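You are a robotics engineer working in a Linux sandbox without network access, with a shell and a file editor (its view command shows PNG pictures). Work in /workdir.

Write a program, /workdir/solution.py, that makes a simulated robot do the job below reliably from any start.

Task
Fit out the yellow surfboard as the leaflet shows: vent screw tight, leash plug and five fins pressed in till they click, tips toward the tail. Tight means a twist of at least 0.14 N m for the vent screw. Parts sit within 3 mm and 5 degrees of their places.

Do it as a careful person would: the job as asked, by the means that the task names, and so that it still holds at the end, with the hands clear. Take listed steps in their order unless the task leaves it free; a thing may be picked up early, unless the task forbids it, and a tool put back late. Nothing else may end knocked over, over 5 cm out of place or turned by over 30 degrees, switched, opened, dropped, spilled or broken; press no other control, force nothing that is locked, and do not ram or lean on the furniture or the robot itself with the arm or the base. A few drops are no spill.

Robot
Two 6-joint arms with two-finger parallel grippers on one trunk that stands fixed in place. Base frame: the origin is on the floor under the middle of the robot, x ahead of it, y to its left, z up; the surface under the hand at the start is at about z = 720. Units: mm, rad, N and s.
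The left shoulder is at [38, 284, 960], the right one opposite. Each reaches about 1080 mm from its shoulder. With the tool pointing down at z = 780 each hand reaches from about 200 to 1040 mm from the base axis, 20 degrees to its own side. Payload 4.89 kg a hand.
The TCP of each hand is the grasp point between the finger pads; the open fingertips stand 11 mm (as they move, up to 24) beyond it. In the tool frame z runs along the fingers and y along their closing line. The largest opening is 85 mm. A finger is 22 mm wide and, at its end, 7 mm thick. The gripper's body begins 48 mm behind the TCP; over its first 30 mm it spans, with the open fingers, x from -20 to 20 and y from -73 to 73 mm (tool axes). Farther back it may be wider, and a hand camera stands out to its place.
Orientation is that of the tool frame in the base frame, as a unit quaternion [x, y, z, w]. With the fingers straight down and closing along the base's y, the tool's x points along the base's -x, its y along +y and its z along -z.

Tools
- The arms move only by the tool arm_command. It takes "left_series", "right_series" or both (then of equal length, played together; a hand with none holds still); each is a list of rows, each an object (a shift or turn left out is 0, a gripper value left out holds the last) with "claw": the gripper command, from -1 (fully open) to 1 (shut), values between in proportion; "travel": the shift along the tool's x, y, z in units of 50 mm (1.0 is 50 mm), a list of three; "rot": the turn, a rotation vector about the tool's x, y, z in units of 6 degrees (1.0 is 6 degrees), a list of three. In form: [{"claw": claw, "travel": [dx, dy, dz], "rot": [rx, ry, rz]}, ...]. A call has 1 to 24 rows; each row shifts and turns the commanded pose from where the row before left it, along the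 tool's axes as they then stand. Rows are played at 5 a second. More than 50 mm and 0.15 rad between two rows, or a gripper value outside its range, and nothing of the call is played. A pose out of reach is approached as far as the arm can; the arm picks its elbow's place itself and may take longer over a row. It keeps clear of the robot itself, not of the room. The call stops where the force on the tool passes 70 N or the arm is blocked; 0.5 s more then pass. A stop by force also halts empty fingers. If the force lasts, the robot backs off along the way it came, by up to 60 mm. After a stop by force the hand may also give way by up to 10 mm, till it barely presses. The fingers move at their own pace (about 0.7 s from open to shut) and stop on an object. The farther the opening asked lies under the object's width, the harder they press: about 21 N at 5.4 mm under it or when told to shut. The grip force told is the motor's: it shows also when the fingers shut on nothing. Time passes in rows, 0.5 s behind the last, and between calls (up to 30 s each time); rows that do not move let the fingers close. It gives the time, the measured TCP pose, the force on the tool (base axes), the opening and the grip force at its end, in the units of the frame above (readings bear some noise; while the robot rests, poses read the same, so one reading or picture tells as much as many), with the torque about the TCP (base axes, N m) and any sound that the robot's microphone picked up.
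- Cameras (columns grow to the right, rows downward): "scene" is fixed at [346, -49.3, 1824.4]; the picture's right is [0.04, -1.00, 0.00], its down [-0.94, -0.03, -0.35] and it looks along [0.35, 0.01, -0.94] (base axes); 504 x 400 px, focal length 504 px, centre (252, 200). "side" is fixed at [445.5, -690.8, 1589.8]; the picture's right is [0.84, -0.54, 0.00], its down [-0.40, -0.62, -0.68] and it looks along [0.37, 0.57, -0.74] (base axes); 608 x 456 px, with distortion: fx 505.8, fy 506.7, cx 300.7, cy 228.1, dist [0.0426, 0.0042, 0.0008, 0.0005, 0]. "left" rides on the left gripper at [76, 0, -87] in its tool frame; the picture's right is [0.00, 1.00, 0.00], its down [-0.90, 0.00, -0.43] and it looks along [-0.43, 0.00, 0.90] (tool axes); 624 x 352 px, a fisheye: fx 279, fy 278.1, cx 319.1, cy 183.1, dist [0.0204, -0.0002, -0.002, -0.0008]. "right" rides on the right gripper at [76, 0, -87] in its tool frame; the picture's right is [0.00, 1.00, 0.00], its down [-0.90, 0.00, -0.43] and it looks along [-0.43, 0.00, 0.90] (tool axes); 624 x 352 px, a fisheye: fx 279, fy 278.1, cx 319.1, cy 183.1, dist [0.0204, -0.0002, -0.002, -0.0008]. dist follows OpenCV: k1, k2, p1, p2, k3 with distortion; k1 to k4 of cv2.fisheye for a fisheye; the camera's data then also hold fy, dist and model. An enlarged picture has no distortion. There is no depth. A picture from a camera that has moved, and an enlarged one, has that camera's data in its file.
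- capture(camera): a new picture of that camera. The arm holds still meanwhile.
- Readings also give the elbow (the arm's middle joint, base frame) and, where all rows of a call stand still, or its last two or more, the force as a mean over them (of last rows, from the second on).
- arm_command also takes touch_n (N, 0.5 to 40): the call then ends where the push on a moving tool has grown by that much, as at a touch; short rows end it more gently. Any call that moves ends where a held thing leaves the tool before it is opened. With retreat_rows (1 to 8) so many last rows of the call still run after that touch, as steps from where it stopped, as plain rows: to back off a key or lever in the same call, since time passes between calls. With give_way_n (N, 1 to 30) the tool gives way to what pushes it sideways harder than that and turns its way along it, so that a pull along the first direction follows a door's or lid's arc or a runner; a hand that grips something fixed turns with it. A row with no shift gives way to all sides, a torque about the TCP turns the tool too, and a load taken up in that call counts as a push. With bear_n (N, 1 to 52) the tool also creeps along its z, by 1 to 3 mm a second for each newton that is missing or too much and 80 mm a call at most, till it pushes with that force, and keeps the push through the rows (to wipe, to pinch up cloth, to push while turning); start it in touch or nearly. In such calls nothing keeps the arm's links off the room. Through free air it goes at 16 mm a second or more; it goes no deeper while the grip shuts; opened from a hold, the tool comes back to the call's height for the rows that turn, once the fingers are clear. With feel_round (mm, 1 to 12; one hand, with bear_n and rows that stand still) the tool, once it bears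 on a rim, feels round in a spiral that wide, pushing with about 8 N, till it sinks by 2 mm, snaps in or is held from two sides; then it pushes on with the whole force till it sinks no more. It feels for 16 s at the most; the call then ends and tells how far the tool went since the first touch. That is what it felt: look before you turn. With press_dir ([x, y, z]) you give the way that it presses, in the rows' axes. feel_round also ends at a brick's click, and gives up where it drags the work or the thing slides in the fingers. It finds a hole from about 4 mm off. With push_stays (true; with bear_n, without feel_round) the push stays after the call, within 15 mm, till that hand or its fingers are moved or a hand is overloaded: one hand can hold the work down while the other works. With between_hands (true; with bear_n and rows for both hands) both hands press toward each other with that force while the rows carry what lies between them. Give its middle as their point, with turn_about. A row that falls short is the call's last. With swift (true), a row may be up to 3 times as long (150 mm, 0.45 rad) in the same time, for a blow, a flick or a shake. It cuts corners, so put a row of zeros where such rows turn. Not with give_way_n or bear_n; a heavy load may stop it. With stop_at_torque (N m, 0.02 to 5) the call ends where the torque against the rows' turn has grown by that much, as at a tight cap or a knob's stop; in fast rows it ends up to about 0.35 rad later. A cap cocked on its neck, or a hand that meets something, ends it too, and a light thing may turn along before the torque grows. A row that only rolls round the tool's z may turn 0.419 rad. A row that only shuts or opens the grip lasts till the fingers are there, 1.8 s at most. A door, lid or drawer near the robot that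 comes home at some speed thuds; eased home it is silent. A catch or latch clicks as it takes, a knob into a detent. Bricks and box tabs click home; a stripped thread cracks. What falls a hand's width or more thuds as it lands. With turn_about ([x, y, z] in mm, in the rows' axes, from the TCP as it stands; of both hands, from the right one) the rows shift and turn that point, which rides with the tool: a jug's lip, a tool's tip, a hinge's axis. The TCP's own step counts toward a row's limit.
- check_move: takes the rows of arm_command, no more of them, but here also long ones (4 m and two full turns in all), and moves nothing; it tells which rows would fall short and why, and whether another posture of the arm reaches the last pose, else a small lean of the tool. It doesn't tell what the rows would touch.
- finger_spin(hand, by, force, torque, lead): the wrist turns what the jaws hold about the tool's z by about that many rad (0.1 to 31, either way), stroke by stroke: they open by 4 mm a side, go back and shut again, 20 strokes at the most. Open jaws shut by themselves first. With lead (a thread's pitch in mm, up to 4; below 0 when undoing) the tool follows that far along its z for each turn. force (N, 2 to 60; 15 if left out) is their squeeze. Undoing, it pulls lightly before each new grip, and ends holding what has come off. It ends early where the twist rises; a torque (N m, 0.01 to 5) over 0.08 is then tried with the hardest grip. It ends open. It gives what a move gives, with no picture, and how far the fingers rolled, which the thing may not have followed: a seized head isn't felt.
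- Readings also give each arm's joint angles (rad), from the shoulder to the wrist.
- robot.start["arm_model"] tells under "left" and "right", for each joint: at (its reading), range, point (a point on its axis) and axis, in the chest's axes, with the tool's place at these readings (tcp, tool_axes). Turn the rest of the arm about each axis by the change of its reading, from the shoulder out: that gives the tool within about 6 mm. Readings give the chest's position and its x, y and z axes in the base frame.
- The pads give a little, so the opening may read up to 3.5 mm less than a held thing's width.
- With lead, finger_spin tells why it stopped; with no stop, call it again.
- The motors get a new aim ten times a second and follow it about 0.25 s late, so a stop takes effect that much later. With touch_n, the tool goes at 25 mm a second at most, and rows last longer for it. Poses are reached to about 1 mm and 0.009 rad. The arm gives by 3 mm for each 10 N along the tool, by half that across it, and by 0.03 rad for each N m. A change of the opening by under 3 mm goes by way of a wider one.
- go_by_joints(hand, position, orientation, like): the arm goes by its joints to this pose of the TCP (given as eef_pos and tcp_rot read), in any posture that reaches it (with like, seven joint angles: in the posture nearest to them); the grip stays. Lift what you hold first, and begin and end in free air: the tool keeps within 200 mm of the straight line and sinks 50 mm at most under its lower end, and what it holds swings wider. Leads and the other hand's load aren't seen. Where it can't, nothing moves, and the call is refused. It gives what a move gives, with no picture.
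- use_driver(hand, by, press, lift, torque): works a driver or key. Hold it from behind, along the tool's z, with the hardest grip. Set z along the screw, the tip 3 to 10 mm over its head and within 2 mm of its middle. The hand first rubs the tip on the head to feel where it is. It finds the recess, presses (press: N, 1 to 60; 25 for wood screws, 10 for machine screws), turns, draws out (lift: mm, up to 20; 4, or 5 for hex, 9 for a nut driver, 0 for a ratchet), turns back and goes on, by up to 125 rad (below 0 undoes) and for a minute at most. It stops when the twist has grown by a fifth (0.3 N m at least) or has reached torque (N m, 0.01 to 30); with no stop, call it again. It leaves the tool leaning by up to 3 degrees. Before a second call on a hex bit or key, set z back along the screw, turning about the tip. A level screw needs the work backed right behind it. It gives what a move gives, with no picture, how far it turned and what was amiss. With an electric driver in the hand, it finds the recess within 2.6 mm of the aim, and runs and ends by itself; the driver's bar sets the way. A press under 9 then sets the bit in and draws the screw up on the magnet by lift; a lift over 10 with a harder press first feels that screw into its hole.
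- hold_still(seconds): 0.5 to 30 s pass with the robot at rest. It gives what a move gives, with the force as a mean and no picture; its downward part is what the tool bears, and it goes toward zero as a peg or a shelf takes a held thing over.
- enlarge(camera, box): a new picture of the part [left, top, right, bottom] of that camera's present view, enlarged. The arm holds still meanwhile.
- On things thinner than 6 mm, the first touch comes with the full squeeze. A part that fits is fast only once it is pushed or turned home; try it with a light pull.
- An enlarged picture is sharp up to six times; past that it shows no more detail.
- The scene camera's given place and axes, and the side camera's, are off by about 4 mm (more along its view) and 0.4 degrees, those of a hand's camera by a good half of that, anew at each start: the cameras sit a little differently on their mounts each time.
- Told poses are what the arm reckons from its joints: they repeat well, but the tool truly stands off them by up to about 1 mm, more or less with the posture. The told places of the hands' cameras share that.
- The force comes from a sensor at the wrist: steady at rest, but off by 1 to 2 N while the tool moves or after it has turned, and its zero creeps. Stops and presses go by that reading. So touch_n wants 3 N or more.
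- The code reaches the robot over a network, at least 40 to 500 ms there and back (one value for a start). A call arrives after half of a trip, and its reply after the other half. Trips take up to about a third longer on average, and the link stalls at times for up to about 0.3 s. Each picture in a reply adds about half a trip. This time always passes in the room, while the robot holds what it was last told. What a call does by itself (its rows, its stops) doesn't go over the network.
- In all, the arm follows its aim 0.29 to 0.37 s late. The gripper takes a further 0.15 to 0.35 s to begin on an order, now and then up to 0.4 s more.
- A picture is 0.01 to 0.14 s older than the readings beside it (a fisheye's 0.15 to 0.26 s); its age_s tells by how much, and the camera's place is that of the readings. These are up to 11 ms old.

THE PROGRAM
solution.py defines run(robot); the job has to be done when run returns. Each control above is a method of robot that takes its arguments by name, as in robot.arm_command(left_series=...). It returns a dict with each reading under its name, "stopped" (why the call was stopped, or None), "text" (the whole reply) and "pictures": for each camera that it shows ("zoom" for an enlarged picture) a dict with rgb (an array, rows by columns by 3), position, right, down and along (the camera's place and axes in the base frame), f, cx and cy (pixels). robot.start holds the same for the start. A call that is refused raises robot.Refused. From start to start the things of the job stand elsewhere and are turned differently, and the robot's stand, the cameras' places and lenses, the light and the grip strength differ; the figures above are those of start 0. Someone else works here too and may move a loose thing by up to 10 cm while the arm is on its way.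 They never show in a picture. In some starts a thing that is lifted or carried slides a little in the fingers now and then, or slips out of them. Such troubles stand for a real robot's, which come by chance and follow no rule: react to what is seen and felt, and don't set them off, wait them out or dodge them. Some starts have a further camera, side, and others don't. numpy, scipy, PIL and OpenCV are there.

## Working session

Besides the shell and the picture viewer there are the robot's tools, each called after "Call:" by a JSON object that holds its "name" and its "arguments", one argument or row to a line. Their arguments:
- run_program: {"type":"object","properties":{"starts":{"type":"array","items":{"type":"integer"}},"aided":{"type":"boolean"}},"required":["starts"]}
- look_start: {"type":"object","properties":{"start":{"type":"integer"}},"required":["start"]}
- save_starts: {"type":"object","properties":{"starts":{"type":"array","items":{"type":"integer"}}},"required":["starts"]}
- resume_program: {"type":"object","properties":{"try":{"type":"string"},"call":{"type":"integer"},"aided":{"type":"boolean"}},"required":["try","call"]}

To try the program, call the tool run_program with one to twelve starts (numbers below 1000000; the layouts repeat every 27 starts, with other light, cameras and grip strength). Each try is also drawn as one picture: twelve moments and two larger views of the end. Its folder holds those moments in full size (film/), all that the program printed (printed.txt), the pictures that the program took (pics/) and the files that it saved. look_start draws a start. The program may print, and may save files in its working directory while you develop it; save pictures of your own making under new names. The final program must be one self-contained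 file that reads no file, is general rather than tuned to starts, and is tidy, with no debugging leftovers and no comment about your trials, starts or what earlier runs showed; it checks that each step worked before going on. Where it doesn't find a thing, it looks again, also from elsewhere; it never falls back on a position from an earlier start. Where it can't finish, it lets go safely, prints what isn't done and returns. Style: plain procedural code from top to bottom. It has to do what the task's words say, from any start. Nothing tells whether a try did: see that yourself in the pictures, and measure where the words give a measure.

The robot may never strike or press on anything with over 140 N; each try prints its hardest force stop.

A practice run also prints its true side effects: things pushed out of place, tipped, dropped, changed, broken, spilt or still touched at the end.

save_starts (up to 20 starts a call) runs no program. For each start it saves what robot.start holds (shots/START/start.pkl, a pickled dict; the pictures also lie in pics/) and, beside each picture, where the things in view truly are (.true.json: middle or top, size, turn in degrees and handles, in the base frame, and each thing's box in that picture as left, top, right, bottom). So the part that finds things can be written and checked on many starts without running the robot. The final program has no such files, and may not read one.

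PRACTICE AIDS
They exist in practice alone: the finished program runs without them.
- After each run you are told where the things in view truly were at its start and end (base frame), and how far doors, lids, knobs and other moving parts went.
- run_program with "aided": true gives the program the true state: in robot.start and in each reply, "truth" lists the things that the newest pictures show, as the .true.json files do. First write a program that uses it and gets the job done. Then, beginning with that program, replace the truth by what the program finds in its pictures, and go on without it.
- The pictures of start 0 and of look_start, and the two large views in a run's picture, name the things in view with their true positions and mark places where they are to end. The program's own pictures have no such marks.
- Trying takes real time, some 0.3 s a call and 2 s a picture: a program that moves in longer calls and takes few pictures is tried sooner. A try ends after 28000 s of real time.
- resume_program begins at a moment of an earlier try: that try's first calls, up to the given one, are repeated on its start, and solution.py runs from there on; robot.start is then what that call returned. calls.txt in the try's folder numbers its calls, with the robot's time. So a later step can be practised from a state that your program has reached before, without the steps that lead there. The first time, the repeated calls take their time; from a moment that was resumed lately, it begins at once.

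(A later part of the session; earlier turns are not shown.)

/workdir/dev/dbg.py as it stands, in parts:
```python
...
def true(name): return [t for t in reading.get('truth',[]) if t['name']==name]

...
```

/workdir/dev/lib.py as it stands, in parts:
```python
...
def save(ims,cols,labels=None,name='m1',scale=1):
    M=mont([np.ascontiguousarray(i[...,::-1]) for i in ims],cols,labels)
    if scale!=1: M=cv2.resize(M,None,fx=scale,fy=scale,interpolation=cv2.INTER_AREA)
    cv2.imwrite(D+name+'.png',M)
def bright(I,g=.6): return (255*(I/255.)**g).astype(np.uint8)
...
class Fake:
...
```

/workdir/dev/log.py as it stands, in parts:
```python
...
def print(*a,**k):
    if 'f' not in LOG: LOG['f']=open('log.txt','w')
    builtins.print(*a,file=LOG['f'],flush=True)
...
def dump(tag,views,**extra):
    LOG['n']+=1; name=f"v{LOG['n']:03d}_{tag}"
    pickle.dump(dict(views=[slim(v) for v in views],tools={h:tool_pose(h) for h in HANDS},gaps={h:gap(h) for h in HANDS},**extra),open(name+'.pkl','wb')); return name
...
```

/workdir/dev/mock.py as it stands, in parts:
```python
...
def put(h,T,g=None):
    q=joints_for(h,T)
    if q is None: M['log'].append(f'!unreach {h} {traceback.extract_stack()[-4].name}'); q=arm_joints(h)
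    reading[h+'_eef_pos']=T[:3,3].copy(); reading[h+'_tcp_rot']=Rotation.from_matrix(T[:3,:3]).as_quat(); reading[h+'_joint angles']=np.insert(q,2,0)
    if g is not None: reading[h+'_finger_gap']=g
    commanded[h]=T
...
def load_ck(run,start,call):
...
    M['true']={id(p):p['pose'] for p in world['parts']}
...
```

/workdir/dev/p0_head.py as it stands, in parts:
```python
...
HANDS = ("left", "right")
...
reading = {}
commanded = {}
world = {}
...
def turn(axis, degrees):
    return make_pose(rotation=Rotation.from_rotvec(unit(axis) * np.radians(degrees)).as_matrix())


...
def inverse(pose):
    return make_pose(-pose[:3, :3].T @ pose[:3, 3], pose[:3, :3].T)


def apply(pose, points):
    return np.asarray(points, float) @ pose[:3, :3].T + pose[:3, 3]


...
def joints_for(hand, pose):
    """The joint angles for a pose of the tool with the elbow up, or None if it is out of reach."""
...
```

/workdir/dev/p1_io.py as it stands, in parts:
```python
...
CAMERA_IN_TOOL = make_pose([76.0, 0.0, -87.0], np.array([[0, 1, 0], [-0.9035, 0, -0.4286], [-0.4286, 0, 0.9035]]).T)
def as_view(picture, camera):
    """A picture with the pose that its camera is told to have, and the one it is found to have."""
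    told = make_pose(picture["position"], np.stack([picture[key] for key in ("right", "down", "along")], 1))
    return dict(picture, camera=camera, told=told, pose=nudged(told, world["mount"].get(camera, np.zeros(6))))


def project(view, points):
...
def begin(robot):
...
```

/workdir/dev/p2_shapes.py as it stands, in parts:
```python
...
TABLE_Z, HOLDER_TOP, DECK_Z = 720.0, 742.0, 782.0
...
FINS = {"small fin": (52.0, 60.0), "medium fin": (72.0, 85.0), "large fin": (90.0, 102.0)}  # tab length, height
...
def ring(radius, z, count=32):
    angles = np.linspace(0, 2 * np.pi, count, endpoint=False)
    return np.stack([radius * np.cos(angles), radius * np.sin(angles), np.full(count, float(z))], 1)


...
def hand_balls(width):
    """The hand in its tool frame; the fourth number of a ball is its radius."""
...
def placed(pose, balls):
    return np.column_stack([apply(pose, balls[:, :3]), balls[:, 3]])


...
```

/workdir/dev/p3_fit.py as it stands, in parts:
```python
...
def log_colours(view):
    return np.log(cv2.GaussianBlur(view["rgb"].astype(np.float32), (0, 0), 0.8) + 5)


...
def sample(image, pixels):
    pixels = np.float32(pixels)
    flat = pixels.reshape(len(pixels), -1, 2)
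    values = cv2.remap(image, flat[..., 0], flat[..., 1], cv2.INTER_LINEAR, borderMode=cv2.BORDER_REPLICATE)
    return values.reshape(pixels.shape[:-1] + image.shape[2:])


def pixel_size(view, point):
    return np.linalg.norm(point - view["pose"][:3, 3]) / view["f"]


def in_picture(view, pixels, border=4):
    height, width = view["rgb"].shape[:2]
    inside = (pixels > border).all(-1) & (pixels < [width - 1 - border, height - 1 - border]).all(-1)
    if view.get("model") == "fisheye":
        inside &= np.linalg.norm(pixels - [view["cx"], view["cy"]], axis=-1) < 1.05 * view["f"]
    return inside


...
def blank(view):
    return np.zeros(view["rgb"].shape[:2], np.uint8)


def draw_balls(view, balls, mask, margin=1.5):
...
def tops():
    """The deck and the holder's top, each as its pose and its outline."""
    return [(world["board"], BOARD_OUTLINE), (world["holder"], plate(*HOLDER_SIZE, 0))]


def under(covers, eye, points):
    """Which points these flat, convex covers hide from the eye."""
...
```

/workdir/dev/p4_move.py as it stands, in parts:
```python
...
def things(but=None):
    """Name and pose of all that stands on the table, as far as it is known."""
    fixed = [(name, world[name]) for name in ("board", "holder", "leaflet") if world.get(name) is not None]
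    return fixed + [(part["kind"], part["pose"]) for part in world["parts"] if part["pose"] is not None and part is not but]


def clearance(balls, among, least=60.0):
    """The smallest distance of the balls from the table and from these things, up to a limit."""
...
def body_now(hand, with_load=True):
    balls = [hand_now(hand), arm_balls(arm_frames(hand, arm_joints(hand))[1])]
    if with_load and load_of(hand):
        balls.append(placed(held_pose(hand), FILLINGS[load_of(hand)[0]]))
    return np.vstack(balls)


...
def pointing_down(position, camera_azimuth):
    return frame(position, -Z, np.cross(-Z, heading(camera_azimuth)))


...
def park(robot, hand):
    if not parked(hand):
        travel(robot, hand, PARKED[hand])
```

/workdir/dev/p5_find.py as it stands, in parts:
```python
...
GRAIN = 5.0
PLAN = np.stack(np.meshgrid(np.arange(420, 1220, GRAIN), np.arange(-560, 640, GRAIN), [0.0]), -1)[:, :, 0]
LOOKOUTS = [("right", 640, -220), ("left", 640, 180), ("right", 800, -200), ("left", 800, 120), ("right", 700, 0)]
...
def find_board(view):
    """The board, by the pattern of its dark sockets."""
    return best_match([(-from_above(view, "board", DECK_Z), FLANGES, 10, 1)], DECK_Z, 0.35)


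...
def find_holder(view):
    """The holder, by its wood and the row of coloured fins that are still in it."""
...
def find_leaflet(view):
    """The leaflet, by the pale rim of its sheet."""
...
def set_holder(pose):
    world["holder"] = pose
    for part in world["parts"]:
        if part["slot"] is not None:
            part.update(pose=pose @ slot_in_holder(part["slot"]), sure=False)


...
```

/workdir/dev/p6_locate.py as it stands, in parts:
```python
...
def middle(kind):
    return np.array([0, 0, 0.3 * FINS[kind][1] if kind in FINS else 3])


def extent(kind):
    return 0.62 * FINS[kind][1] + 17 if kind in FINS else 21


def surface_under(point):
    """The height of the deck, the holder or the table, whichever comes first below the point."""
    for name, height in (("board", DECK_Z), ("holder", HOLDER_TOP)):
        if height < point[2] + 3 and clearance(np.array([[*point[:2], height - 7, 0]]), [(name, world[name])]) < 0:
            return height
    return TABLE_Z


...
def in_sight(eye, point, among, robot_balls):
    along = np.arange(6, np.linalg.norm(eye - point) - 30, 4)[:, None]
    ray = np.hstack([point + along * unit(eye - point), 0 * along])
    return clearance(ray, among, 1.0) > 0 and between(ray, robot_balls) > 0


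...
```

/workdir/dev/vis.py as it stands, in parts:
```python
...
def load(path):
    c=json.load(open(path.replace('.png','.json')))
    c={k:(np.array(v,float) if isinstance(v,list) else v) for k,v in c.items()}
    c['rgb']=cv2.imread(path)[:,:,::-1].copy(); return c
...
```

View /workdir/dev/m1.png

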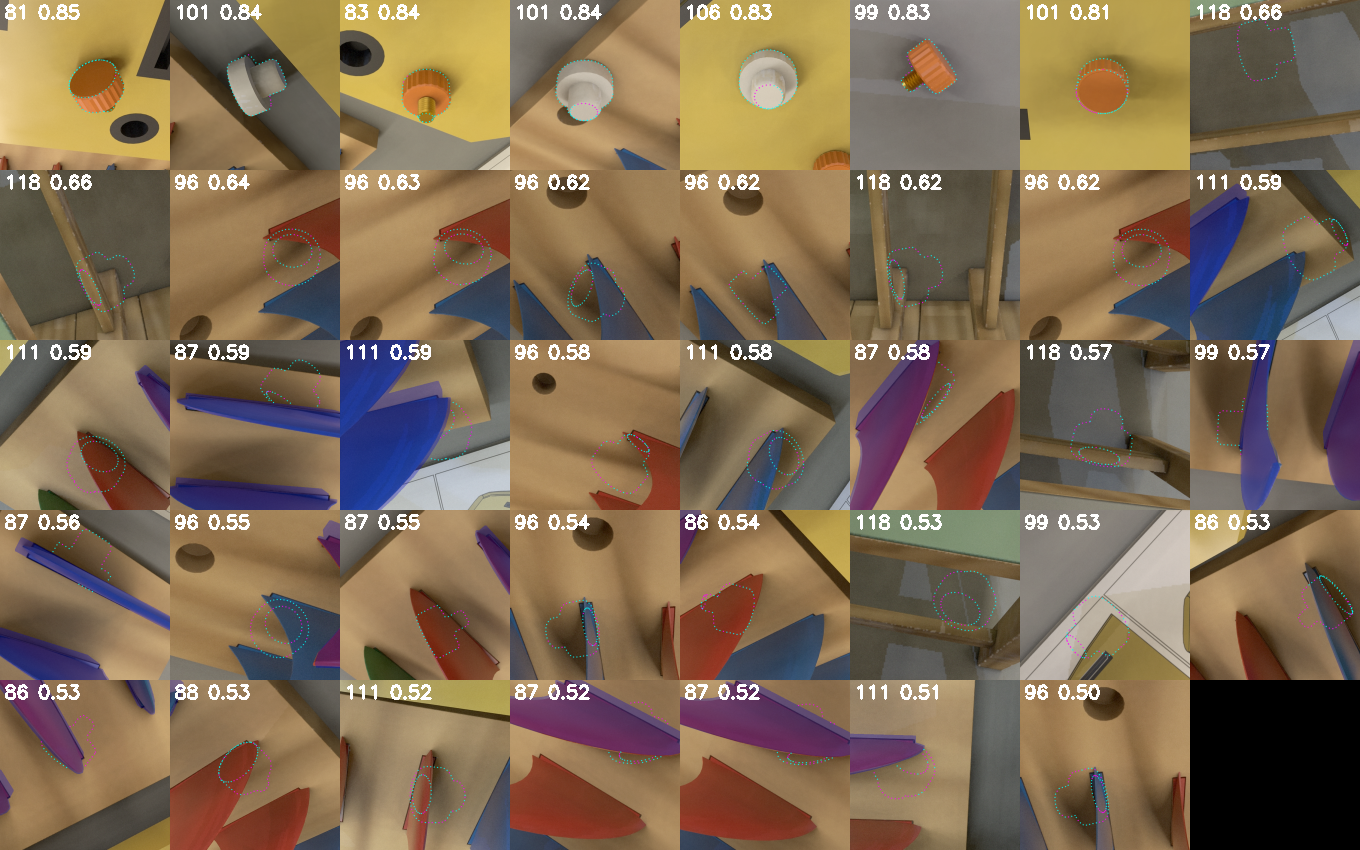

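```bash
cd /workdir/dev; cat p1_io.py; cat mock.py | head -120; ls /workdir/shots | wc -l; python3 -c "
import json;print(json.dumps(json.load(open('/workdir/shots/3/pics/000_scene.true.json')))[:1200])" 2>&1 | tail -3; ls /workdir/shots/3 /workdir/shots/3/pics
```

```text
# ---------------------------------------------------------------- commands and readings

def note(reply):
    reading.update({key: value for key, value in reply.items() if key != "pictures"})
    heard = " ".join(line for line in reply["text"].splitlines() if line.startswith("heard"))
    reading["clicks"] = reading.get("clicks", 0) + ("snap" in heard or "click" in heard)
    return reply


def tool_pose(hand):
    return make_pose(reading[hand + "_eef_pos"], Rotation.from_quat(reading[hand + "_tcp_rot"]).as_matrix())


def arm_joints(hand):
    return np.delete(np.array(reading[hand + "_joint angles"], float), 2)


def gap(hand):
    return reading[hand + "_finger_gap"]


def force(hand):
    return np.array(reading[hand + "_contact_force"], float)


def claw(width):
    return float(np.clip(1 - 2 * width / 85, -1, 1))


def follow(robot, paths, widths=None, **options):
    """Plays each hand's list of poses, all hands together. Gives why the robot stopped, or None."""
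    count = max(len(path) for path in paths.values())
    for first in range(0, count, 24):
        series = {}
        for hand, path in paths.items():
            rows = []
            for k in range(first, min(first + 24, count)):
                pose = path[min(k, len(path) - 1)]
                step, commanded[hand] = inverse(commanded[hand]) @ pose, pose
                rows.append({"travel": (step[:3, 3] / 50).tolist(),
                             "rot": (Rotation.from_matrix(step[:3, :3]).as_rotvec(degrees=True) / 6).tolist()})
                if widths and hand in widths:
                    rows[-1]["claw"] = claw(widths[hand])
            series[hand + "_series"] = rows
        reply = note(robot.arm_command(**series, **options))
        if reply["stopped"] or "bear_n" in options or "give_way_n" in options:
            commanded.update({hand: tool_pose(hand) for hand in paths})
        if reply["stopped"]:
            return reply["stopped"]
    return None


def set_fingers(robot, hand, width):
    follow(robot, {hand: [commanded[hand]]}, {hand: width})


def joint_line(hand, start, goal, step):
    """Tool poses on the straight way in joint space, no more than step apart."""
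    count = 1
    while True:
        poses = [arm_frames(hand, start + (goal - start) * k / count)[0] for k in range(count + 1)]
        sizes = np.array([apart(a, b) for a, b in zip(poses, poses[1:])]) / [step, 7.5]
        if sizes.max() <= 1:
            return poses[1:]
        count = max(count + 1, int(count * sizes.max()))


# ---------------------------------------------------------------- cameras

CAMERA_IN_TOOL = make_pose([76.0, 0.0, -87.0], np.array([[0, 1, 0], [-0.9035, 0, -0.4286], [-0.4286, 0, 0.9035]]).T)


def as_view(picture, camera):
    """A picture with the pose that its camera is told to have, and the one it is found to have."""
    told = make_pose(picture["position"], np.stack([picture[key] for key in ("right", "down", "along")], 1))
    return dict(picture, camera=camera, told=told, pose=nudged(told, world["mount"].get(camera, np.zeros(6))))


def project(view, points):
    local = (np.asarray(points, float) - view["pose"][:3, 3]) @ view["pose"][:3, :3]
    x, y, z = local[..., 0], local[..., 1], local[..., 2]
    if view.get("model") == "fisheye":
        off_axis = np.maximum(np.hypot(x, y), 1e-9)
        theta = np.arctan2(off_axis, z)
        scale = theta * np.polyval(np.append(view["dist"][::-1], 1), theta ** 2) / off_axis
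    else:
        scale = 1 / np.maximum(z, 1e-3)
        if view.get("model") == "radial":
            r2 = np.minimum((x * x + y * y) * scale ** 2, 4)
            scale = scale * (1 + view["dist"][0] * r2 + view["dist"][1] * r2 ** 2)
    return np.stack([view["cx"] - 0.5 + view["f"] * x * scale,
                     view["cy"] - 0.5 + view.get("fy", view["f"]) * y * scale], -1)


def capture(robot, camera):
    return as_view(note(robot.capture(camera=camera))["pictures"][camera], camera)


def present_view(camera):
    """The camera's geometry as it stands now, without a new picture."""
    view = world["lens"][camera]
    if camera in HANDS:
        return dict(view, pose=nudged(tool_pose(camera) @ CAMERA_IN_TOOL, world["mount"][camera]))
    return view


def close_up(robot, camera, centre, radius):
    """An enlarged picture of a ball of space."""
    view = present_view(camera)
    height, width = view["rgb"].shape[:2]
    pixels = project(view, centre + radius * np.vstack([view["pose"][:3, :2].T, -view["pose"][:3, :2].T]))
    low = np.clip(np.minimum(pixels.min(0), pixels.mean(0) - 25), 0, [width - 50, height - 50])
    high = np.clip(np.maximum(pixels.max(0), low + 50), 50, [width, height])
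    box = [int(value) for value in (*low, *high)]
    return as_view(note(robot.enlarge(camera=camera, box=box))["pictures"]["zoom"], camera)


def looking(eye, target, camera_side):
    """The tool pose that puts the hand's camera at eye, aimed at target, on that side of the hand."""
    along = unit(np.asarray(target, float) - eye)
    return frame(eye, along, -np.asarray(camera_side, float)) @ inverse(CAMERA_IN_TOOL)


def begin(robot):
    note(robot.start)
    commanded.update({hand: tool_pose(hand) for hand in HANDS})
    world.update(board=None, holder=None, leaflet=None, board_by={}, holds=dict.fromkeys(HANDS),
                 mount={hand: np.zeros(6) for hand in HANDS})
    stock = [(kind, None) for kind in ROUNDS] + [(kind, slot) for slot, (kind, _) in enumerate(HOLDER_SLOTS)]
    world["parts"] = [{"kind": kind, "slot": slot, "pose": None, "grip": None, "sure": False, "fast": False,
                       "fitted": False, "misses": 0, "tried": Counter()} for kind, slot in stock]
    world["lens"] = {camera: as_view(picture, camera) for camera, picture in robot.start["pictures"].items()}

exec(open('/workdir/dev/t10.py').read().split("if __name__")[0])
M={'width':6,'true':{},'path':0,'log':[],'least':{}}
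def put(h,T,g=None):
    q=joints_for(h,T)
    if q is None: M['log'].append(f'!unreach {h} {traceback.extract_stack()[-4].name}'); q=arm_joints(h)
    reading[h+'_eef_pos']=T[:3,3].copy(); reading[h+'_tcp_rot']=Rotation.from_matrix(T[:3,:3]).as_quat(); reading[h+'_joint angles']=np.insert(q,2,0)
    if g is not None: reading[h+'_finger_gap']=g
    commanded[h]=T
import traceback
def load_ck(run,start,call):
    d=pickle.load(open(f'/workdir/runs/{run:03d}_start{start}/ck{call:03d}.ck','rb')); world.update(d['world']); reading['clicks']=0; [(p.setdefault('misses',0),p.setdefault('grip',None)) for p in world['parts']]
    for h in HANDS: put(h,d['commanded'][h],world['holds'][h]['grip']['width'] if world['holds'][h] else 85)
    M['true']={id(p):p['pose'] for p in world['parts']}
def follow(robot,paths,widths=None,**o):
    for h,p in paths.items():
        M['path']+=len(p)*.2+.7; w=(widths or {}).get(h)
        for T in p[1::3]:
            if joints_for(h,T) is None: M['log'].append(f'!unreach on the way {h}')
        put(h,p[-1],M['width'] if w==0 else w)
        d=between(body_now(h,False),body_now(OTHER[h],False))
        if d<3: M['log'].append(f'!arms {d:.0f} {traceback.extract_stack()[-4].name}')
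def look_at(robot,camera,part,centre,radius): return dict(present_view(camera))
def close_up(robot,camera,centre,radius): return dict(present_view(camera))
def capture(robot,camera): return dict(present_view(camera))
def confirm(robot,hand,part): pass
_grasp=grasp
def grasp(robot,hand,part,grip):
    M['width']=grip['width']; M['log'].append(f"{hand[0].upper()}:{grip['style'].replace('faces','')[:8]} c{grip['cost']:.1f}"); _grasp(robot,hand,part,grip)
def sight(robot,hand,part,socket=None):
    if part['kind']=='leash plug' and socket is not None and not part.get('bar'):
        part['bar']=1; part['grip']=dict(part['grip'],pose=turn(Z,rng.uniform(-90,90))@part['grip']['pose'])
def measure(views,part,place): return 1,M['true'][id(part)] if part['pose'] is None else part['pose']
def candidates(view,part): return [apply(M['true'][id(part)],middle(part['kind']))]
def aimed(view,*a,**k): return view
def best_fit(views,guesses,*a,**k): return 1,guesses[0]
def both_views(*a): return []
def feel_way(robot,hand,goal,touch,step=5):
    move(robot,hand,line(commanded[hand],shifted(goal,8*Z) if step==2.5 else goal,step)); return False
def enter(robot,hand,part,socket): move(robot,hand,[shifted(socket,3*Z*(part['kind'] in ROUNDS))@part['grip']['pose']])
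def press(*a): return True
def tighten(*a): return True
def fit_board(views,board,mount,*a): return board,mount,1
_route=route
def route(hand,goal,width):
    t=time.time(); r=_route(hand,goal,width); dt=time.time()-t
    if r is None or dt>3: M['log'].append(f"(route {hand[0]} {'NONE' if r is None else len(r)} {dt:.0f}s {traceback.extract_stack()[-3].name})")
    return r
rng=np.random.default_rng(0)
def play(first=0,last=7):
    for step,part in enumerate(world['parts']):
        if step<first or step>=last: continue
        troubles=0
        for _ in range(14):
            try: advance(None,part,step)
            except Trouble as e: troubles+=1; M['log'].append(f'<{e}>')
            if part['fitted'] or troubles>2: break
        M['log'].append('|')
        if not part['fitted']: return False
    return True
def fresh(s):
    setup(s); M.update(path=0,log=[]); M['true']={id(p):p['pose'] for p in world['parts']}
    for h in HANDS: world['board_by'][h]=world['board']
if __name__=='__main__':
    for s in map(int,sys.argv[1:]):
        t=time.time(); fresh(s)
        for h in HANDS: park(None,h)
        for h in HANDS: calibrate(None,h)
        ok=play()
        for h in HANDS: park(None,h)
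        print(s,'OK' if ok else 'FAIL',f"{M['path']:.0f}s cpu{time.time()-t:.0f}",' '.join(M['log']),flush=True)
40
{"time_s": 0.0, "things": [{"name": "large fin", "centre": [886.0, -60.0, 786.0], "size": [112.0, 7.0, 116.0], "yaw": -92.0, "tilt": 0, "foot_top_z": [728.0, 844.0], "box": [216, 263, 267, 274]}, {"name": "large fin", "centre": [837.0, -58.0, 786.0], "size": [112.0, 7.0, 116.0], "yaw": -92.0, "tilt": 0, "foot_top_z": [728.0, 844.0], "box": [214, 242, 265, 251]}, {"name": "medium fin", "centre": [787.0, -56.0, 777.0], "size": [92.0, 7.0, 99.0], "yaw": -92.0, "tilt": 0, "foot_top_z": [728.0, 827.0], "box": [216, 222, 258, 228]}, {"name": "medium fin", "centre": [737.0, -54.0, 777.0], "size": [92.0, 7.0, 99.0], "yaw": -92.0, "tilt": 0, "foot_top_z": [728.0, 827.0], "box": [214, 200, 256, 208]}, {"name": "small fin", "centre": [687.0, -52.0, 765.0], "size": [70.0, 7.0, 74.0], "yaw": -92.0, "tilt": 0, "foot_top_z": [728.0, 802.0], "box": [217, 180, 249, 186]}, {"name": "leash plug", "centre": [599.0, -8.0, 732.0], "size": [32.0, 32.0, 25.0], "yaw": -52.0, "tilt": 0, "foot_top_z": [720.0, 745.0], "box": [240, 138, 253, 152]}, {"name": "vent screw", "centre": [889.0, -260.0, 732.0], "size": [28.0, 27.0, 25.0], "yaw": 68.0, "tilt": 0, "foot_top_z": [720.0, 745.0], "box": [153, 276, 166, 28
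/workdir/shots/3:
pics
start.pkl

/workdir/shots/3/pics:
000_left.json
000_left.png
000_left.true.json
000_right.json
000_right.png
000_right.true.json
000_scene.json
000_scene.png
000_scene.true.json
000_side.json
000_side.png
000_side.true.json
```

```bash
cd /workdir/dev; ls /workdir/runs/025_start118/pics | head -40 | tr '\n' ' '; cat > t35.py <<'EOF'
exec(open('/workdir/dev/t23.py').read().rsplit("if __name__",1)[0])
import copy
cases=[]
for f in sorted(glob.glob('/workdir/runs/02[1-5]_start*/log.txt')):
    run,st=map(int,re.search(r'(\d+)_start(\d+)',f).groups())
    L=open(f).read().split('\n'); cks=sorted(int(x[-6:-3]) for x in glob.glob(os.path.dirname(f)+'/ck???.ck'))
    for i,l in enumerate(L):
        m=re.match(r'\[\d+s #(\d+)\]\s+candidates (\w+) (leash plug|vent screw)',l)
        if not m: continue
        n,cam,kind=int(m[1]),m[2],m[3]; true=None
        for l2 in L[i+1:]:
            m2=re.search(r'fit v(\d+)_measure share ([\d.]+) \[(.*?)\]',l2)
            if m2 and float(m2[2])>0.75 and lv(run,st,int(m2[1]))['views'][0]['kind']==kind: true=np.array(eval(m2[3])); break
        P=glob.glob(os.path.dirname(f)+f'/pics/{n:03d}_{cam}.png')
        if true is None or not P or not cks: continue
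        ck=max([c for c in cks if c<=n],default=cks[0])
        cases.append((run,st,ck,P[0],cam,kind,true,n<ck))
pickle.dump(cases,open('cands.pkl','wb')); print(len(cases),Counter((c[4],c[5],c[7]) for c in cases))
EOF
time python3 t35.py
```

```text
000_left.json 000_left.png 000_right.json 000_right.png 000_scene.json 000_scene.png 000_side.json 000_side.png 004_scene.json 004_scene.png 007_left.json 007_left.png 009_left.json 009_left.png 012_left.json 012_left.png 014_left.json 014_left.png 020_right.json 020_right.png 022_right.json 022_right.png 025_right.json 025_right.png 027_right.json 027_right.png 030_zoom.json 030_zoom.png 032_zoom.json 032_zoom.png 035_scene.json 035_scene.png 037_zoom.json 037_zoom.png 040_zoom.json 040_zoom.png 043_scene.json 043_scene.png 045_zoom.json 045_zoom.png 3 Counter({('scene', 'vent screw', True): 1, ('scene', 'vent screw', False): 1, ('right', 'leash plug', False): 1})
real	4m39.482s
user	4m8.554s
sys	0m30.883s
```

```bash
cd /workdir/runs/025_start118; cat pics/035_scene.json | cut -c1-700; echo; sed -n 25,32p calls.txt | cut -c1-160; grep -c . calls.txt
```

```text
{"position": [264.9, -239.0, 2069.2], "right": [0.4971, -0.8677, 0.0], "down": [-0.8222, -0.4711, -0.3194], "along": [0.2772, 0.1588, -0.9476], "f": 549.5, "cx": 252.0, "cy": 200.0, "age_s": 0.025}

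25 55.9 s enlarge
26 60.8 s arm_command
27 60.9 s capture
28 64.8 s arm_command
29 64.8 s enlarge
30 68.3 s arm_command
31 68.4 s enlarge
32 74.8 s arm_command
319
```

```bash
cd /workdir/dev; cat > t35.py <<'EOF'
exec(open('/workdir/dev/lib.py').read())
import re
good={o[0]:(o[1],o[4]) for o in pickle.load(open('rounds.pkl','rb')) if o[2]>0.75}
cases=[]
for f in sorted(glob.glob('/workdir/runs/02[1-5]_start*/log.txt')):
    run,st=map(int,re.search(r'(\d+)_start(\d+)',f).groups()); R=os.path.dirname(f)
    L=open(f).read().split('\n'); cks=sorted(int(x[-6:-3]) for x in glob.glob(R+'/ck???.ck'))
    caps=[int(l.split()[0]) for l in open(R+'/calls.txt') if l.strip().endswith('capture')]
    P=sorted([p for p in glob.glob(R+'/pics/*.png') if 'zoom' not in p and '/000_' not in p],key=lambda f:int(os.path.basename(f).split('_')[0]))
    if len(P)!=len(caps) or not cks: print('skip',run,st,len(P),len(caps)); continue
    pic=dict(zip(caps,P))
    for i,l in enumerate(L):
        m=re.match(r'\[\d+s #(\d+)\]\s+candidates (\w+) (leash plug|vent screw)',l)
        if not m: continue
        n,cam,kind=int(m[1]),m[2],m[3]; true=None
        for l2 in L[i+1:]:
            m2=re.search(r'fit v(\d+)_measure',l2)
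            if m2 and good.get((run,st,int(m2[1])),[0])[0]==kind: true=apply(good[run,st,int(m2[1])][1],middle(kind)); break
        if true is None or n not in pic or cam not in pic[n]: continue
        ck=max([c for c in cks if c<=n],default=cks[0])
        cases.append((run,st,ck,pic[n],cam,kind,true,n<ck))
pickle.dump(cases,open('cands.pkl','wb')); print(len(cases),Counter((c[4],c[5],c[7]) for c in cases))
EOF
time python3 t35.py
```

```text
skip 23 104 7 7
skip 23 105 7 7
skip 23 82 8 8
skip 23 84 6 6
skip 23 85 6 6
skip 23 89 6 6
skip 23 92 6 6
skip 23 94 6 6
skip 23 95 9 9
skip 23 98 8 8
114 Counter({('scene', 'leash plug', True): 24, ('scene', 'vent screw', True): 24, ('scene', 'leash plug', False): 19, ('scene', 'vent screw', False): 14, ('right', 'leash plug', False): 11, ('right', 'leash plug', True): 7, ('side', 'leash plug', True): 4, ('side', 'leash plug', False): 4, ('left', 'leash plug', False): 4, ('left', 'leash plug', True): 2, ('side', 'vent screw', True): 1})
real	0m0.883s
user	0m0.932s
sys	0m0.108s
```

```bash
cd /workdir/dev; cat > t36.py <<'EOF'
exec(open('/workdir/dev/t23.py').read().rsplit("if __name__",1)[0])
import json
def all_cases():
    for run,st,ck,f,cam,kind,true,early in pickle.load(open('cands.pkl','rb')):
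        if kind!='leash plug': continue
        load_ck(run,st,ck); v=as_view(vis.load(f),cam)
        for h in HANDS:
            if h==cam: put(h,v['told']@inverse(CAMERA_IN_TOOL),85)
            else: put(h,PARK(h),85)
        part=world['parts'][1]; part['pose']=None
        if early: part['near']=world['holder'][:3,3]; world['parts'][0]['pose']=None
        yield f'{st}{cam[:2]}',v,part,true
    for n in range(40):
        r=Fake(n); begin(r); s=world['lens']['scene']
        world.update(board=find_board(s),holder=find_holder(s),leaflet=find_leaflet(s))
        if world['board'] is None or world['holder'] is None: continue
        set_holder(world['holder']); part=world['parts'][1]; part['near']=world['holder'][:3,3]
        for cam in ('scene','side'):
            if cam in world['lens']:
                T=[t for t in json.load(open(f'/workdir/shots/{n}/pics/000_{cam}.true.json'))['things'] if t['name']=='leash plug']
                if T: yield f's{n}{cam[:2]}',world['lens'][cam],part,np.array(T[0]['centre'])
if __name__=='__main__':
    load_ck(25,118,sorted(int(x[-6:-3]) for x in glob.glob('/workdir/runs/025_start118/ck*.ck'))[0])
    PK={}
    for h in HANDS: park(None,h); PK[h]=commanded[h]
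    PARK=PK.get
    out=[]
    for name,v,part,true in all_cases():
        out.append(pickle.dumps((name,v,{k:x for k,x in world.items() if k!='lens'},dict(reading),true)))
    pickle.dump(out,open('/tmp/cands2.pkl','wb')); print(len(out))
EOF
time python3 t36.py
cat > t37.py <<'EOF'
exec(open('/workdir/dev/lib.py').read())
def ranks(cand,show=True):
    res=[]
    for b in pickle.load(open('/tmp/cands2.pkl','rb')):
        name,v,w,r,true=pickle.loads(b); world.update(w); reading.update(r)
        C=cand(v,world['parts'][1]); k=[i for i,p in enumerate(C) if np.linalg.norm((p-true)[:2])<30]
        res.append((name,k[0] if k else -1,len(C)))
    if show: print(Counter(min(r[1],4) for r in res).most_common(),'mean n',np.mean([r[2] for r in res]).round(1)); print(' '.join(f'{n}:{k}/{c}' for n,k,c in res if k))
    return res
if __name__=='__main__': ranks(candidates)
EOF
time python3 t37.py
```

```text
77
[(0, 41), (2, 13), (1, 10), (3, 5), (4, 4), (-1, 4)] mean n 17.5
99ri:2/15 s2si:1/16 s3sc:2/24 s3si:4/15 s4si:3/12 s5si:2/15 s7sc:2/20 s9sc:1/21 s9si:1/20 s10si:2/19 s11sc:2/19 s13si:3/17 s16si:1/10 s17si:2/22 s18sc:2/19 s18si:4/12 s20si:-1/21 s21si:6/16 s22si:1/18 s23si:1/16 s24si:1/13 s25si:2/15 s26sc:-1/11 s27si:1/14 s28si:1/15 s29si:8/27 s30si:2/13 s31sc:3/22 s31si:3/18 s32sc:3/19 s32si:-1/17 s33sc:2/17 s33si:2/23 s35si:1/16 s36si:2/12 s37si:-1/38
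real	4m20.481s
user	4m17.058s
sys	0m6.151s

real	0m11.469s
user	0m11.060s
sys	0m0.580s
```

```bash
cd /workdir/dev; python3 - <<'EOF'
import pickle
print([pickle.loads(b)[0] for b in pickle.load(open('/tmp/cands2.pkl','rb'))])
print([(c[1],c[5]) for c in pickle.load(open('cands.pkl','rb'))][:20])
EOF
head -20 t10.py | cut -c1-200
```

```text
['99ri', 's0sc', 's0si', 's1sc', 's1si', 's2sc', 's2si', 's3sc', 's3si', 's4sc', 's4si', 's5sc', 's5si', 's7sc', 's7si', 's8sc', 's8si', 's9sc', 's9si', 's10sc', 's10si', 's11sc', 's11si', 's12sc', 's12si', 's13sc', 's13si', 's14sc', 's14si', 's16sc', 's16si', 's17sc', 's17si', 's18sc', 's18si', 's19sc', 's19si', 's20sc', 's20si', 's21sc', 's21si', 's22sc', 's22si', 's23sc', 's23si', 's24sc', 's24si', 's25sc', 's25si', 's26sc', 's26si', 's27sc', 's27si', 's28sc', 's28si', 's29sc', 's29si', 's30sc', 's30si', 's31sc', 's31si', 's32sc', 's32si', 's33sc', 's33si', 's34sc', 's34si', 's35sc', 's35si', 's36sc', 's36si', 's37sc', 's37si', 's38sc', 's38si', 's39sc', 's39si']
[(101, 'leash plug'), (101, 'vent screw'), (101, 'vent screw'), (101, 'vent screw'), (101, 'leash plug'), (101, 'leash plug'), (106, 'leash plug'), (106, 'vent screw'), (106, 'vent screw'), (106, 'leash plug'), (81, 'leash plug'), (81, 'vent screw'), (81, 'vent screw'), (81, 'leash plug'), (83, 'leash plug'), (83, 'vent screw'), (83, 'vent screw'), (83, 'leash plug'), (86, 'leash plug'), (86, 'vent screw')]
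exec(open('/workdir/dev/lib.py').read())
from tr import truth
os.chdir('/workdir')
BIG=pickle.load(open('dev/big.pkl','rb'))
def setup(s):
    begin(Fake(s)); world.update(BIG[s]); T={t['name']:t for t in truth(s)}
    b=world['board'][:3,3]; 
    for k in (s+27,):
        if k<40: b=(b+BIG[k]['board'][:3,3])/2
    world['board']=shifted(turn(Z,-90),[round((b[0]-30)/50)*50+30,round((b[1]+18)/50)*50-18,782])
    if 'fin holder' in T: world['holder']=shifted(turn(Z,T['fin holder']['yaw']),[*T['fin holder']['centre'][:2],742])
    set_holder(world['holder'])
    for q in world['parts'][:2]:
        t=T[q['kind']]; az={20:76,25:100}.get(s,0)
        q['pose']=resting(q['kind'],turn(Z,az)@turn(Y,t['tilt']),np.array([*t['centre'][:2],720.]))
def desc(part,grip):
    T=part['pose']@grip['pose']; return f"{grip['style'][:9]} c{grip['cost']:.1f} t{angle_between(T[:3,2],-Z):.0f}"
if __name__=='__main__': pass
```

```bash
cd /workdir/dev; rm -f /workdir/cands.pkl; ls /workdir; sed -i "s#open('cands.pkl','rb')#open(D+'cands.pkl','rb')#; s#for n in range(40):#for n in range(0):#; s#    out=\[\]#    out=pickle.load(open('/tmp/cands2.pkl','rb'))[1:]#" t36.py; time python3 t36.py; python3 t37.py
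```

```text
__pycache__
dev
pics
runs
shots
solution.py
start0
151
[(0, 74), (-1, 19), (2, 17), (4, 16), (1, 14), (3, 11)] mean n 17.6
s2si:1/16 s3sc:2/24 s3si:4/15 s4si:3/12 s5si:2/15 s7sc:2/20 s9sc:1/21 s9si:1/20 s10si:2/19 s11sc:2/19 s13si:3/17 s16si:1/10 s17si:2/22 s18sc:2/19 s18si:4/12 s20si:-1/21 s21si:6/16 s22si:1/18 s23si:1/16 s24si:1/13 s25si:2/15 s26sc:-1/11 s27si:1/14 s28si:1/15 s29si:8/27 s30si:2/13 s31sc:3/22 s31si:3/18 s32sc:3/19 s32si:-1/17 s33sc:2/17 s33si:2/23 s35si:1/16 s36si:2/12 s37si:-1/38 87sc:2/14 87si:3/19 87ri:-1/8 87ri:6/16 91sc:5/15 96sc:1/18 99sc:3/31 99si:7/20 99ri:-1/7 99ri:-1/18 99ri:2/10 99le:-1/15 99le:-1/18 99sc:4/27 99si:7/19 99ri:-1/9 99ri:-1/21 99ri:2/15 99le:-1/18 99le:-1/20 99sc:4/28 99si:5/24 99ri:-1/11 99ri:-1/19 99ri:1/15 111sc:2/22 111si:13/29 111ri:-1/11 111sc:2/21 111si:10/25 111le:-1/13 111ri:-1/15 111ri:-1/7 111le:8/23 111ri:3/16 111sc:1/21 112sc:1/19 118sc:3/28 118sc:3/25 118sc:8/24 118si:19/31 118ri:3/12
real	0m2.699s
user	0m1.938s
sys	0m0.565s
```

```bash
cd /workdir/dev; cat > t38.py <<'EOF'
exec(open('/workdir/dev/t37.py').read().rsplit("if __name__",1)[0])
def make(alpha,pct,ringk=-2,blur=2.5,thr=0.1):
  def cand(view, part):
    kind, found = part["kind"], []
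    eye, among, near = view["pose"][:3, 3], things(but=part), part["near"]
    robot_balls = np.vstack([body_now(hand) for hand in HANDS])
    logs=log_colours(view); image=2*(logs.min(2)-alpha*np.ptp(logs,axis=2))
    if pct: image=np.maximum(image,np.percentile(image,pct))
    image = cv2.GaussianBlur(np.float32(image), (0, 0), blur / pixel_size(view, near))
    for surface in (TABLE_Z, HOLDER_TOP, DECK_Z):
        places = PLAN + (surface + (18 if kind in FINS else 12)) * Z
        pixels = project(view, places)
        plan = cv2.GaussianBlur(sample(image, pixels), (0, 0), 0.25 * extent(kind) / GRAIN)
        around = np.sort([ndimage.shift(plan, way[:2] / GRAIN, order=0, mode="nearest") for way in ring(1.4 * extent(kind), 0, 12)], axis=0)
        blobs = (plan - around[ringk]) * in_picture(view, pixels, 8)
        for cell in np.argwhere((blobs == ndimage.maximum_filter(blobs, 7)) & (blobs > thr)):
            place = places[tuple(cell)]
            if surface_under(place) != surface or under(tops(), eye, place[None])[0]:
                continue
            if kind in FINS or clearance(np.append(place, 0)[None], among) > 2 and in_sight(eye, place, among, robot_balls):
                found.append((blobs[tuple(cell)] / (1 + np.sum((place - near) ** 2) / 400 ** 2), place))
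    return [place for _, place in sorted(found, key=lambda candidate: -candidate[0])]
  return cand
if __name__=='__main__':
  for a in ((0,50),(0,70),(1,50),(1,70),(2,50),(2,70),(1,80)):
    print(a,end=' '); r=ranks(make(*a),False); print(sorted(Counter(min(x[1],4) for x in r).items()),np.mean([x[2] for x in r]).round(1),flush=True)
EOF
time python3 t38.py
```

```text
(0, 50) [(-1, 19), (0, 122), (1, 5), (2, 2), (3, 1), (4, 2)] 4.5
(0, 70) [(-1, 21), (0, 124), (1, 3), (2, 2), (4, 1)] 2.5
(1, 50) [(-1, 23), (0, 112), (1, 9), (2, 2), (3, 2), (4, 3)] 5.4
(1, 70) [(-1, 23), (0, 116), (1, 4), (2, 4), (3, 2), (4, 2)] 2.7
(2, 50) [(-1, 24), (0, 87), (1, 20), (2, 7), (3, 5), (4, 8)] 6.8
(2, 70) [(-1, 28), (0, 109), (1, 11), (2, 1), (4, 2)] 3.8
(1, 80) [(-1, 29), (0, 115), (1, 2), (2, 4), (4, 1)] 1.8
real	2m11.134s
user	2m6.032s
sys	0m5.263s
```

```bash
cd /workdir/dev; cat > t39.py <<'EOF'
exec(open('/workdir/dev/t38.py').read().rsplit("if __name__",1)[0])
r=ranks(make(0,50)); ims=[];L=[]
for (n,k,c),b in zip(r,pickle.load(open('/tmp/cands2.pkl','rb'))):
    if k:
        name,v,w,rd,P=pickle.loads(b); u=project(v,P); rr=90/pixel_size(v,P); s=85
        A=np.array([[s/rr,0,s-u[0]*s/rr],[0,s/rr,s-u[1]*s/rr]]); ims.append(bright(cv2.warpAffine(v['rgb'],A,(2*s,2*s),flags=cv2.INTER_CUBIC),.8)); L.append(f'{n} {k}')
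save(ims,8,L)
EOF
python3 t39.py
```

```text
[(0, 122), (-1, 19), (1, 5), (2, 2), (4, 2), (3, 1)] mean n 4.5
s17si:1/9 s20si:-1/10 s26sc:-1/3 s29si:2/12 s32si:-1/7 s35si:1/6 s37si:-1/8 87si:1/10 87ri:-1/3 87ri:5/7 91si:3/9 99ri:-1/1 99ri:-1/8 99le:-1/6 99le:-1/9 99ri:-1/0 99ri:-1/7 99le:-1/8 99le:-1/9 99si:1/8 99ri:-1/0 99ri:-1/8 111si:1/10 111ri:-1/3 111le:-1/3 111ri:-1/5 111ri:-1/3 111le:2/10 118si:4/13
```

View /workdir/dev/m1.png

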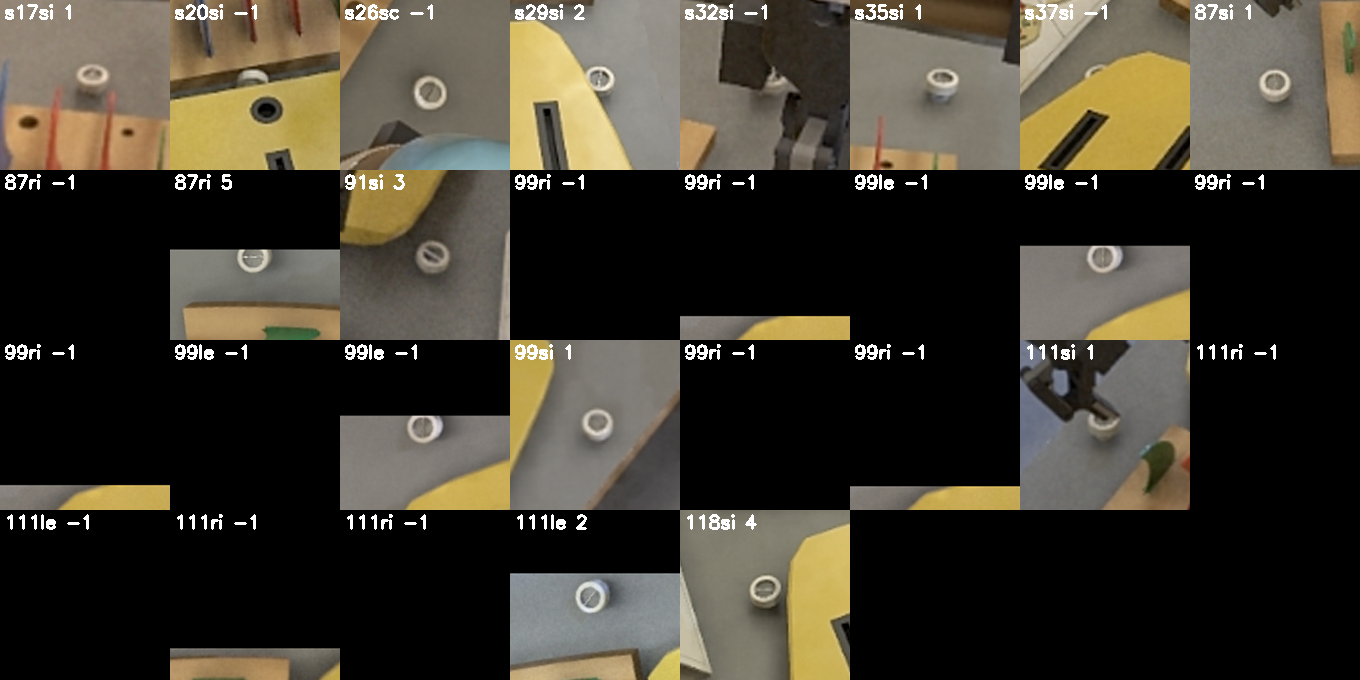

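```bash
cd /workdir/dev; cat > t40.py <<'EOF'
exec(open('/workdir/dev/lib.py').read())
print({(c[1]):c[6].round().tolist() for c in pickle.load(open('cands.pkl','rb')) if c[1] in (87,99,111) and c[5]=='leash plug'})
begin(Fake(0))
def cover(L,tilt,z=1060):
    tot=np.zeros(PLAN.shape[:2],int)
    for hand,x,y in L:
        T=pointing_down([x,y,z],180)@turn(Y,tilt); v=dict(world['lens'][hand],pose=T@CAMERA_IN_TOOL)
        ok=in_picture(v,project(v,PLAN+732*Z),25); tot+=ok
        xs=PLAN[...,0][ok&(abs(PLAN[...,1]-y)<3)]; print(hand,x,y,'eye',v['pose'][:3,3].round(),'along',v['pose'][:3,2].round(2),'x range',xs.min(),xs.max(),'reach',joints_for(hand,T) is not None)
    for i in range(0,PLAN.shape[1],8): print(int(PLAN[0,i,0]),''.join(str(t) for t in tot[::4,i]))
cover(LOOKOUTS,-20)
EOF
python3 t40.py; grep -n "def pointing_down" -A6 p0_head.py; grep -n "def park" -A22 p4_move.py
```

```text
{87: [651.0, -129.0, 736.0], 99: [755.0, 36.0, 800.0], 111: [608.0, -60.0, 736.0]}
right 640 -220 eye [ 539. -220. 1116.] along [ 0.71 -0.   -0.7 ] x range 630.0 1215.0 reach True
left 640 180 eye [ 539.  180. 1116.] along [ 0.71 -0.   -0.7 ] x range 630.0 1215.0 reach True
right 800 -200 eye [ 699. -200. 1116.] along [ 0.71 -0.   -0.7 ] x range 790.0 1215.0 reach True
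left 800 120 eye [ 699.  120. 1116.] along [ 0.71 -0.   -0.7 ] x range 790.0 1215.0 reach True
right 700 0 eye [ 599.    0. 1116.] along [ 0.71 -0.   -0.7 ] x range 690.0 1215.0 reach True
420 000000000000000000000000000000000000000000000000000000000000
460 000000000000000000000000000000000000000000000000000000000000
500 000000000000000000000000000000000000000000000000000000000000
540 000000000000000000000000000000000000000000000000000000000000
580 100000000000000011111000000000000011111000000000000000111110
620 111111111110011111111111222222211111111111101111111111111111
660 111112222333333322222222222222222222222223333322222211111111
700 112222233333333333333333333333333333333333333333222222211111
740 332233333333344444333333333333333334444433333333322333332211
780 344444444455444444444444455544444444444445554444444333333332
820 444444555555555555555555555555555555555555555554444443333333
860 444455555555555555555555555555555555555555555555544444433333
900 455555555555555555555555555555555555555555555555554444444333
940 555555555555555555555555555555555555555555555555555544444443
980 555555555555555555555555555555555555555555555555555555444444
1020 555555555555555555555555555555555555555555555555555555554444
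1060 555555555555555555555555555555555555555555555555555555555544
1100 555555555555555555555555555555555555555555555555555555555555
1140 555555555555555555555555555555555555555555555555555555555555
1180 555555555555555555555555555555555555555555555555555555555555
245:def parked(hand):
246-    return apart(tool_pose(hand), PARKED[hand])[0] < 10
247-
248-
249:def park(robot, hand):
250-    if not parked(hand):
251-        travel(robot, hand, PARKED[hand])
```

```bash
cd /workdir/dev; cat > t40.py <<'EOF'
exec(open('/workdir/dev/lib.py').read())
begin(Fake(0))
def cover(L,z=1060):
    tot=np.zeros(PLAN.shape[:2],int)
    for hand,x,y,tilt in L:
        T=pointing_down([x,y,z],180)@turn(Y,tilt); v=dict(world['lens'][hand],pose=T@CAMERA_IN_TOOL)
        px=project(v,PLAN+732*Z); hid=draw_balls(v,placed(T,hand_balls(85)),blank(v))
        ok=in_picture(v,px,25)&(sample(hid,px)==0)&(np.linalg.norm(PLAN+732*Z-v['pose'][:3,3],axis=-1)<650); tot+=ok
        xs=PLAN[...,0][ok&(abs(PLAN[...,1]-y)<3)]; print(hand,x,y,'eye',v['pose'][:3,3].round(),'along',v['pose'][:3,2].round(2),'x range',xs.min(),xs.max(),'reach',joints_for(hand,T) is not None)
    for i in range(0,PLAN.shape[1],10): print(int(PLAN[0,i,0]),''.join(str(t) for t in tot[::4,i]))
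cover([("right", 640, -220,-20), ("left", 640, 180,-20), ("right", 720, -200,15), ("left", 720, 120,15), ("right", 800, 0,-10)])
EOF
python3 t40.py; grep -n "PARKED *=" -B1 -A3 p*.py
```

```text
right 640 -220 eye [ 539. -220. 1116.] along [ 0.71 -0.   -0.7 ] x range 630.0 1060.0 reach True
left 640 180 eye [ 539.  180. 1116.] along [ 0.71 -0.   -0.7 ] x range 630.0 1060.0 reach True
right 720 -200 eye [ 669. -200. 1164.] along [ 0.18 -0.   -0.98] x range 500.0 1025.0 reach True
left 720 120 eye [ 669.  120. 1164.] along [ 0.18 -0.   -0.98] x range 500.0 1025.0 reach True
right 800 0 eye [ 710.    0. 1132.] along [ 0.58 -0.   -0.82] x range 735.0 1215.0 reach True
420 000000000000000000000000000000000000000000000000000000000000
470 111111000000111111111100000000011111111110000001111111111000
520 111111111112222222222222222222222222222222111111111111111100
570 111111111112222223322222222222222222332222111111111111112200
620 222222222232233333333333444444433333333333312222222222222221
670 222222233233444444444444444444444444444444422222332222222221
720 222333333344455555554444444444444444455555433333333333222221
770 222333333334445555555555555555555555555554333333333333222211
820 222333333234444555555555545455555555555544323333333333222211
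870 222233222223444445555544443444455555554443222223333332222100
920 222212222233334444454444445444444555444333322222233322210000
970 000111222333333333333334455544443333333333332222222100000000
1020 000000013333333333333333444544333333333333333322100000000000
1070 000000000011111111111111111111111111111111111110000000000000
1120 000000000000011100111111111111111111110001110000000000000000
1170 000000000000000000111111111111111111111000000000000000000000
p4_move.py-107-LEVERS = np.array([800, 700, 550, 300, 250, 90])  # about how far the hand moves for one rad of each joint
p4_move.py:108:PARKED = {hand: pointing_down([480, 560 * SIDE[hand], 1050], 180) for hand in HANDS}
p4_move.py-109-
p4_move.py-110-
p4_move.py-111-def exits(hand, pose):
```

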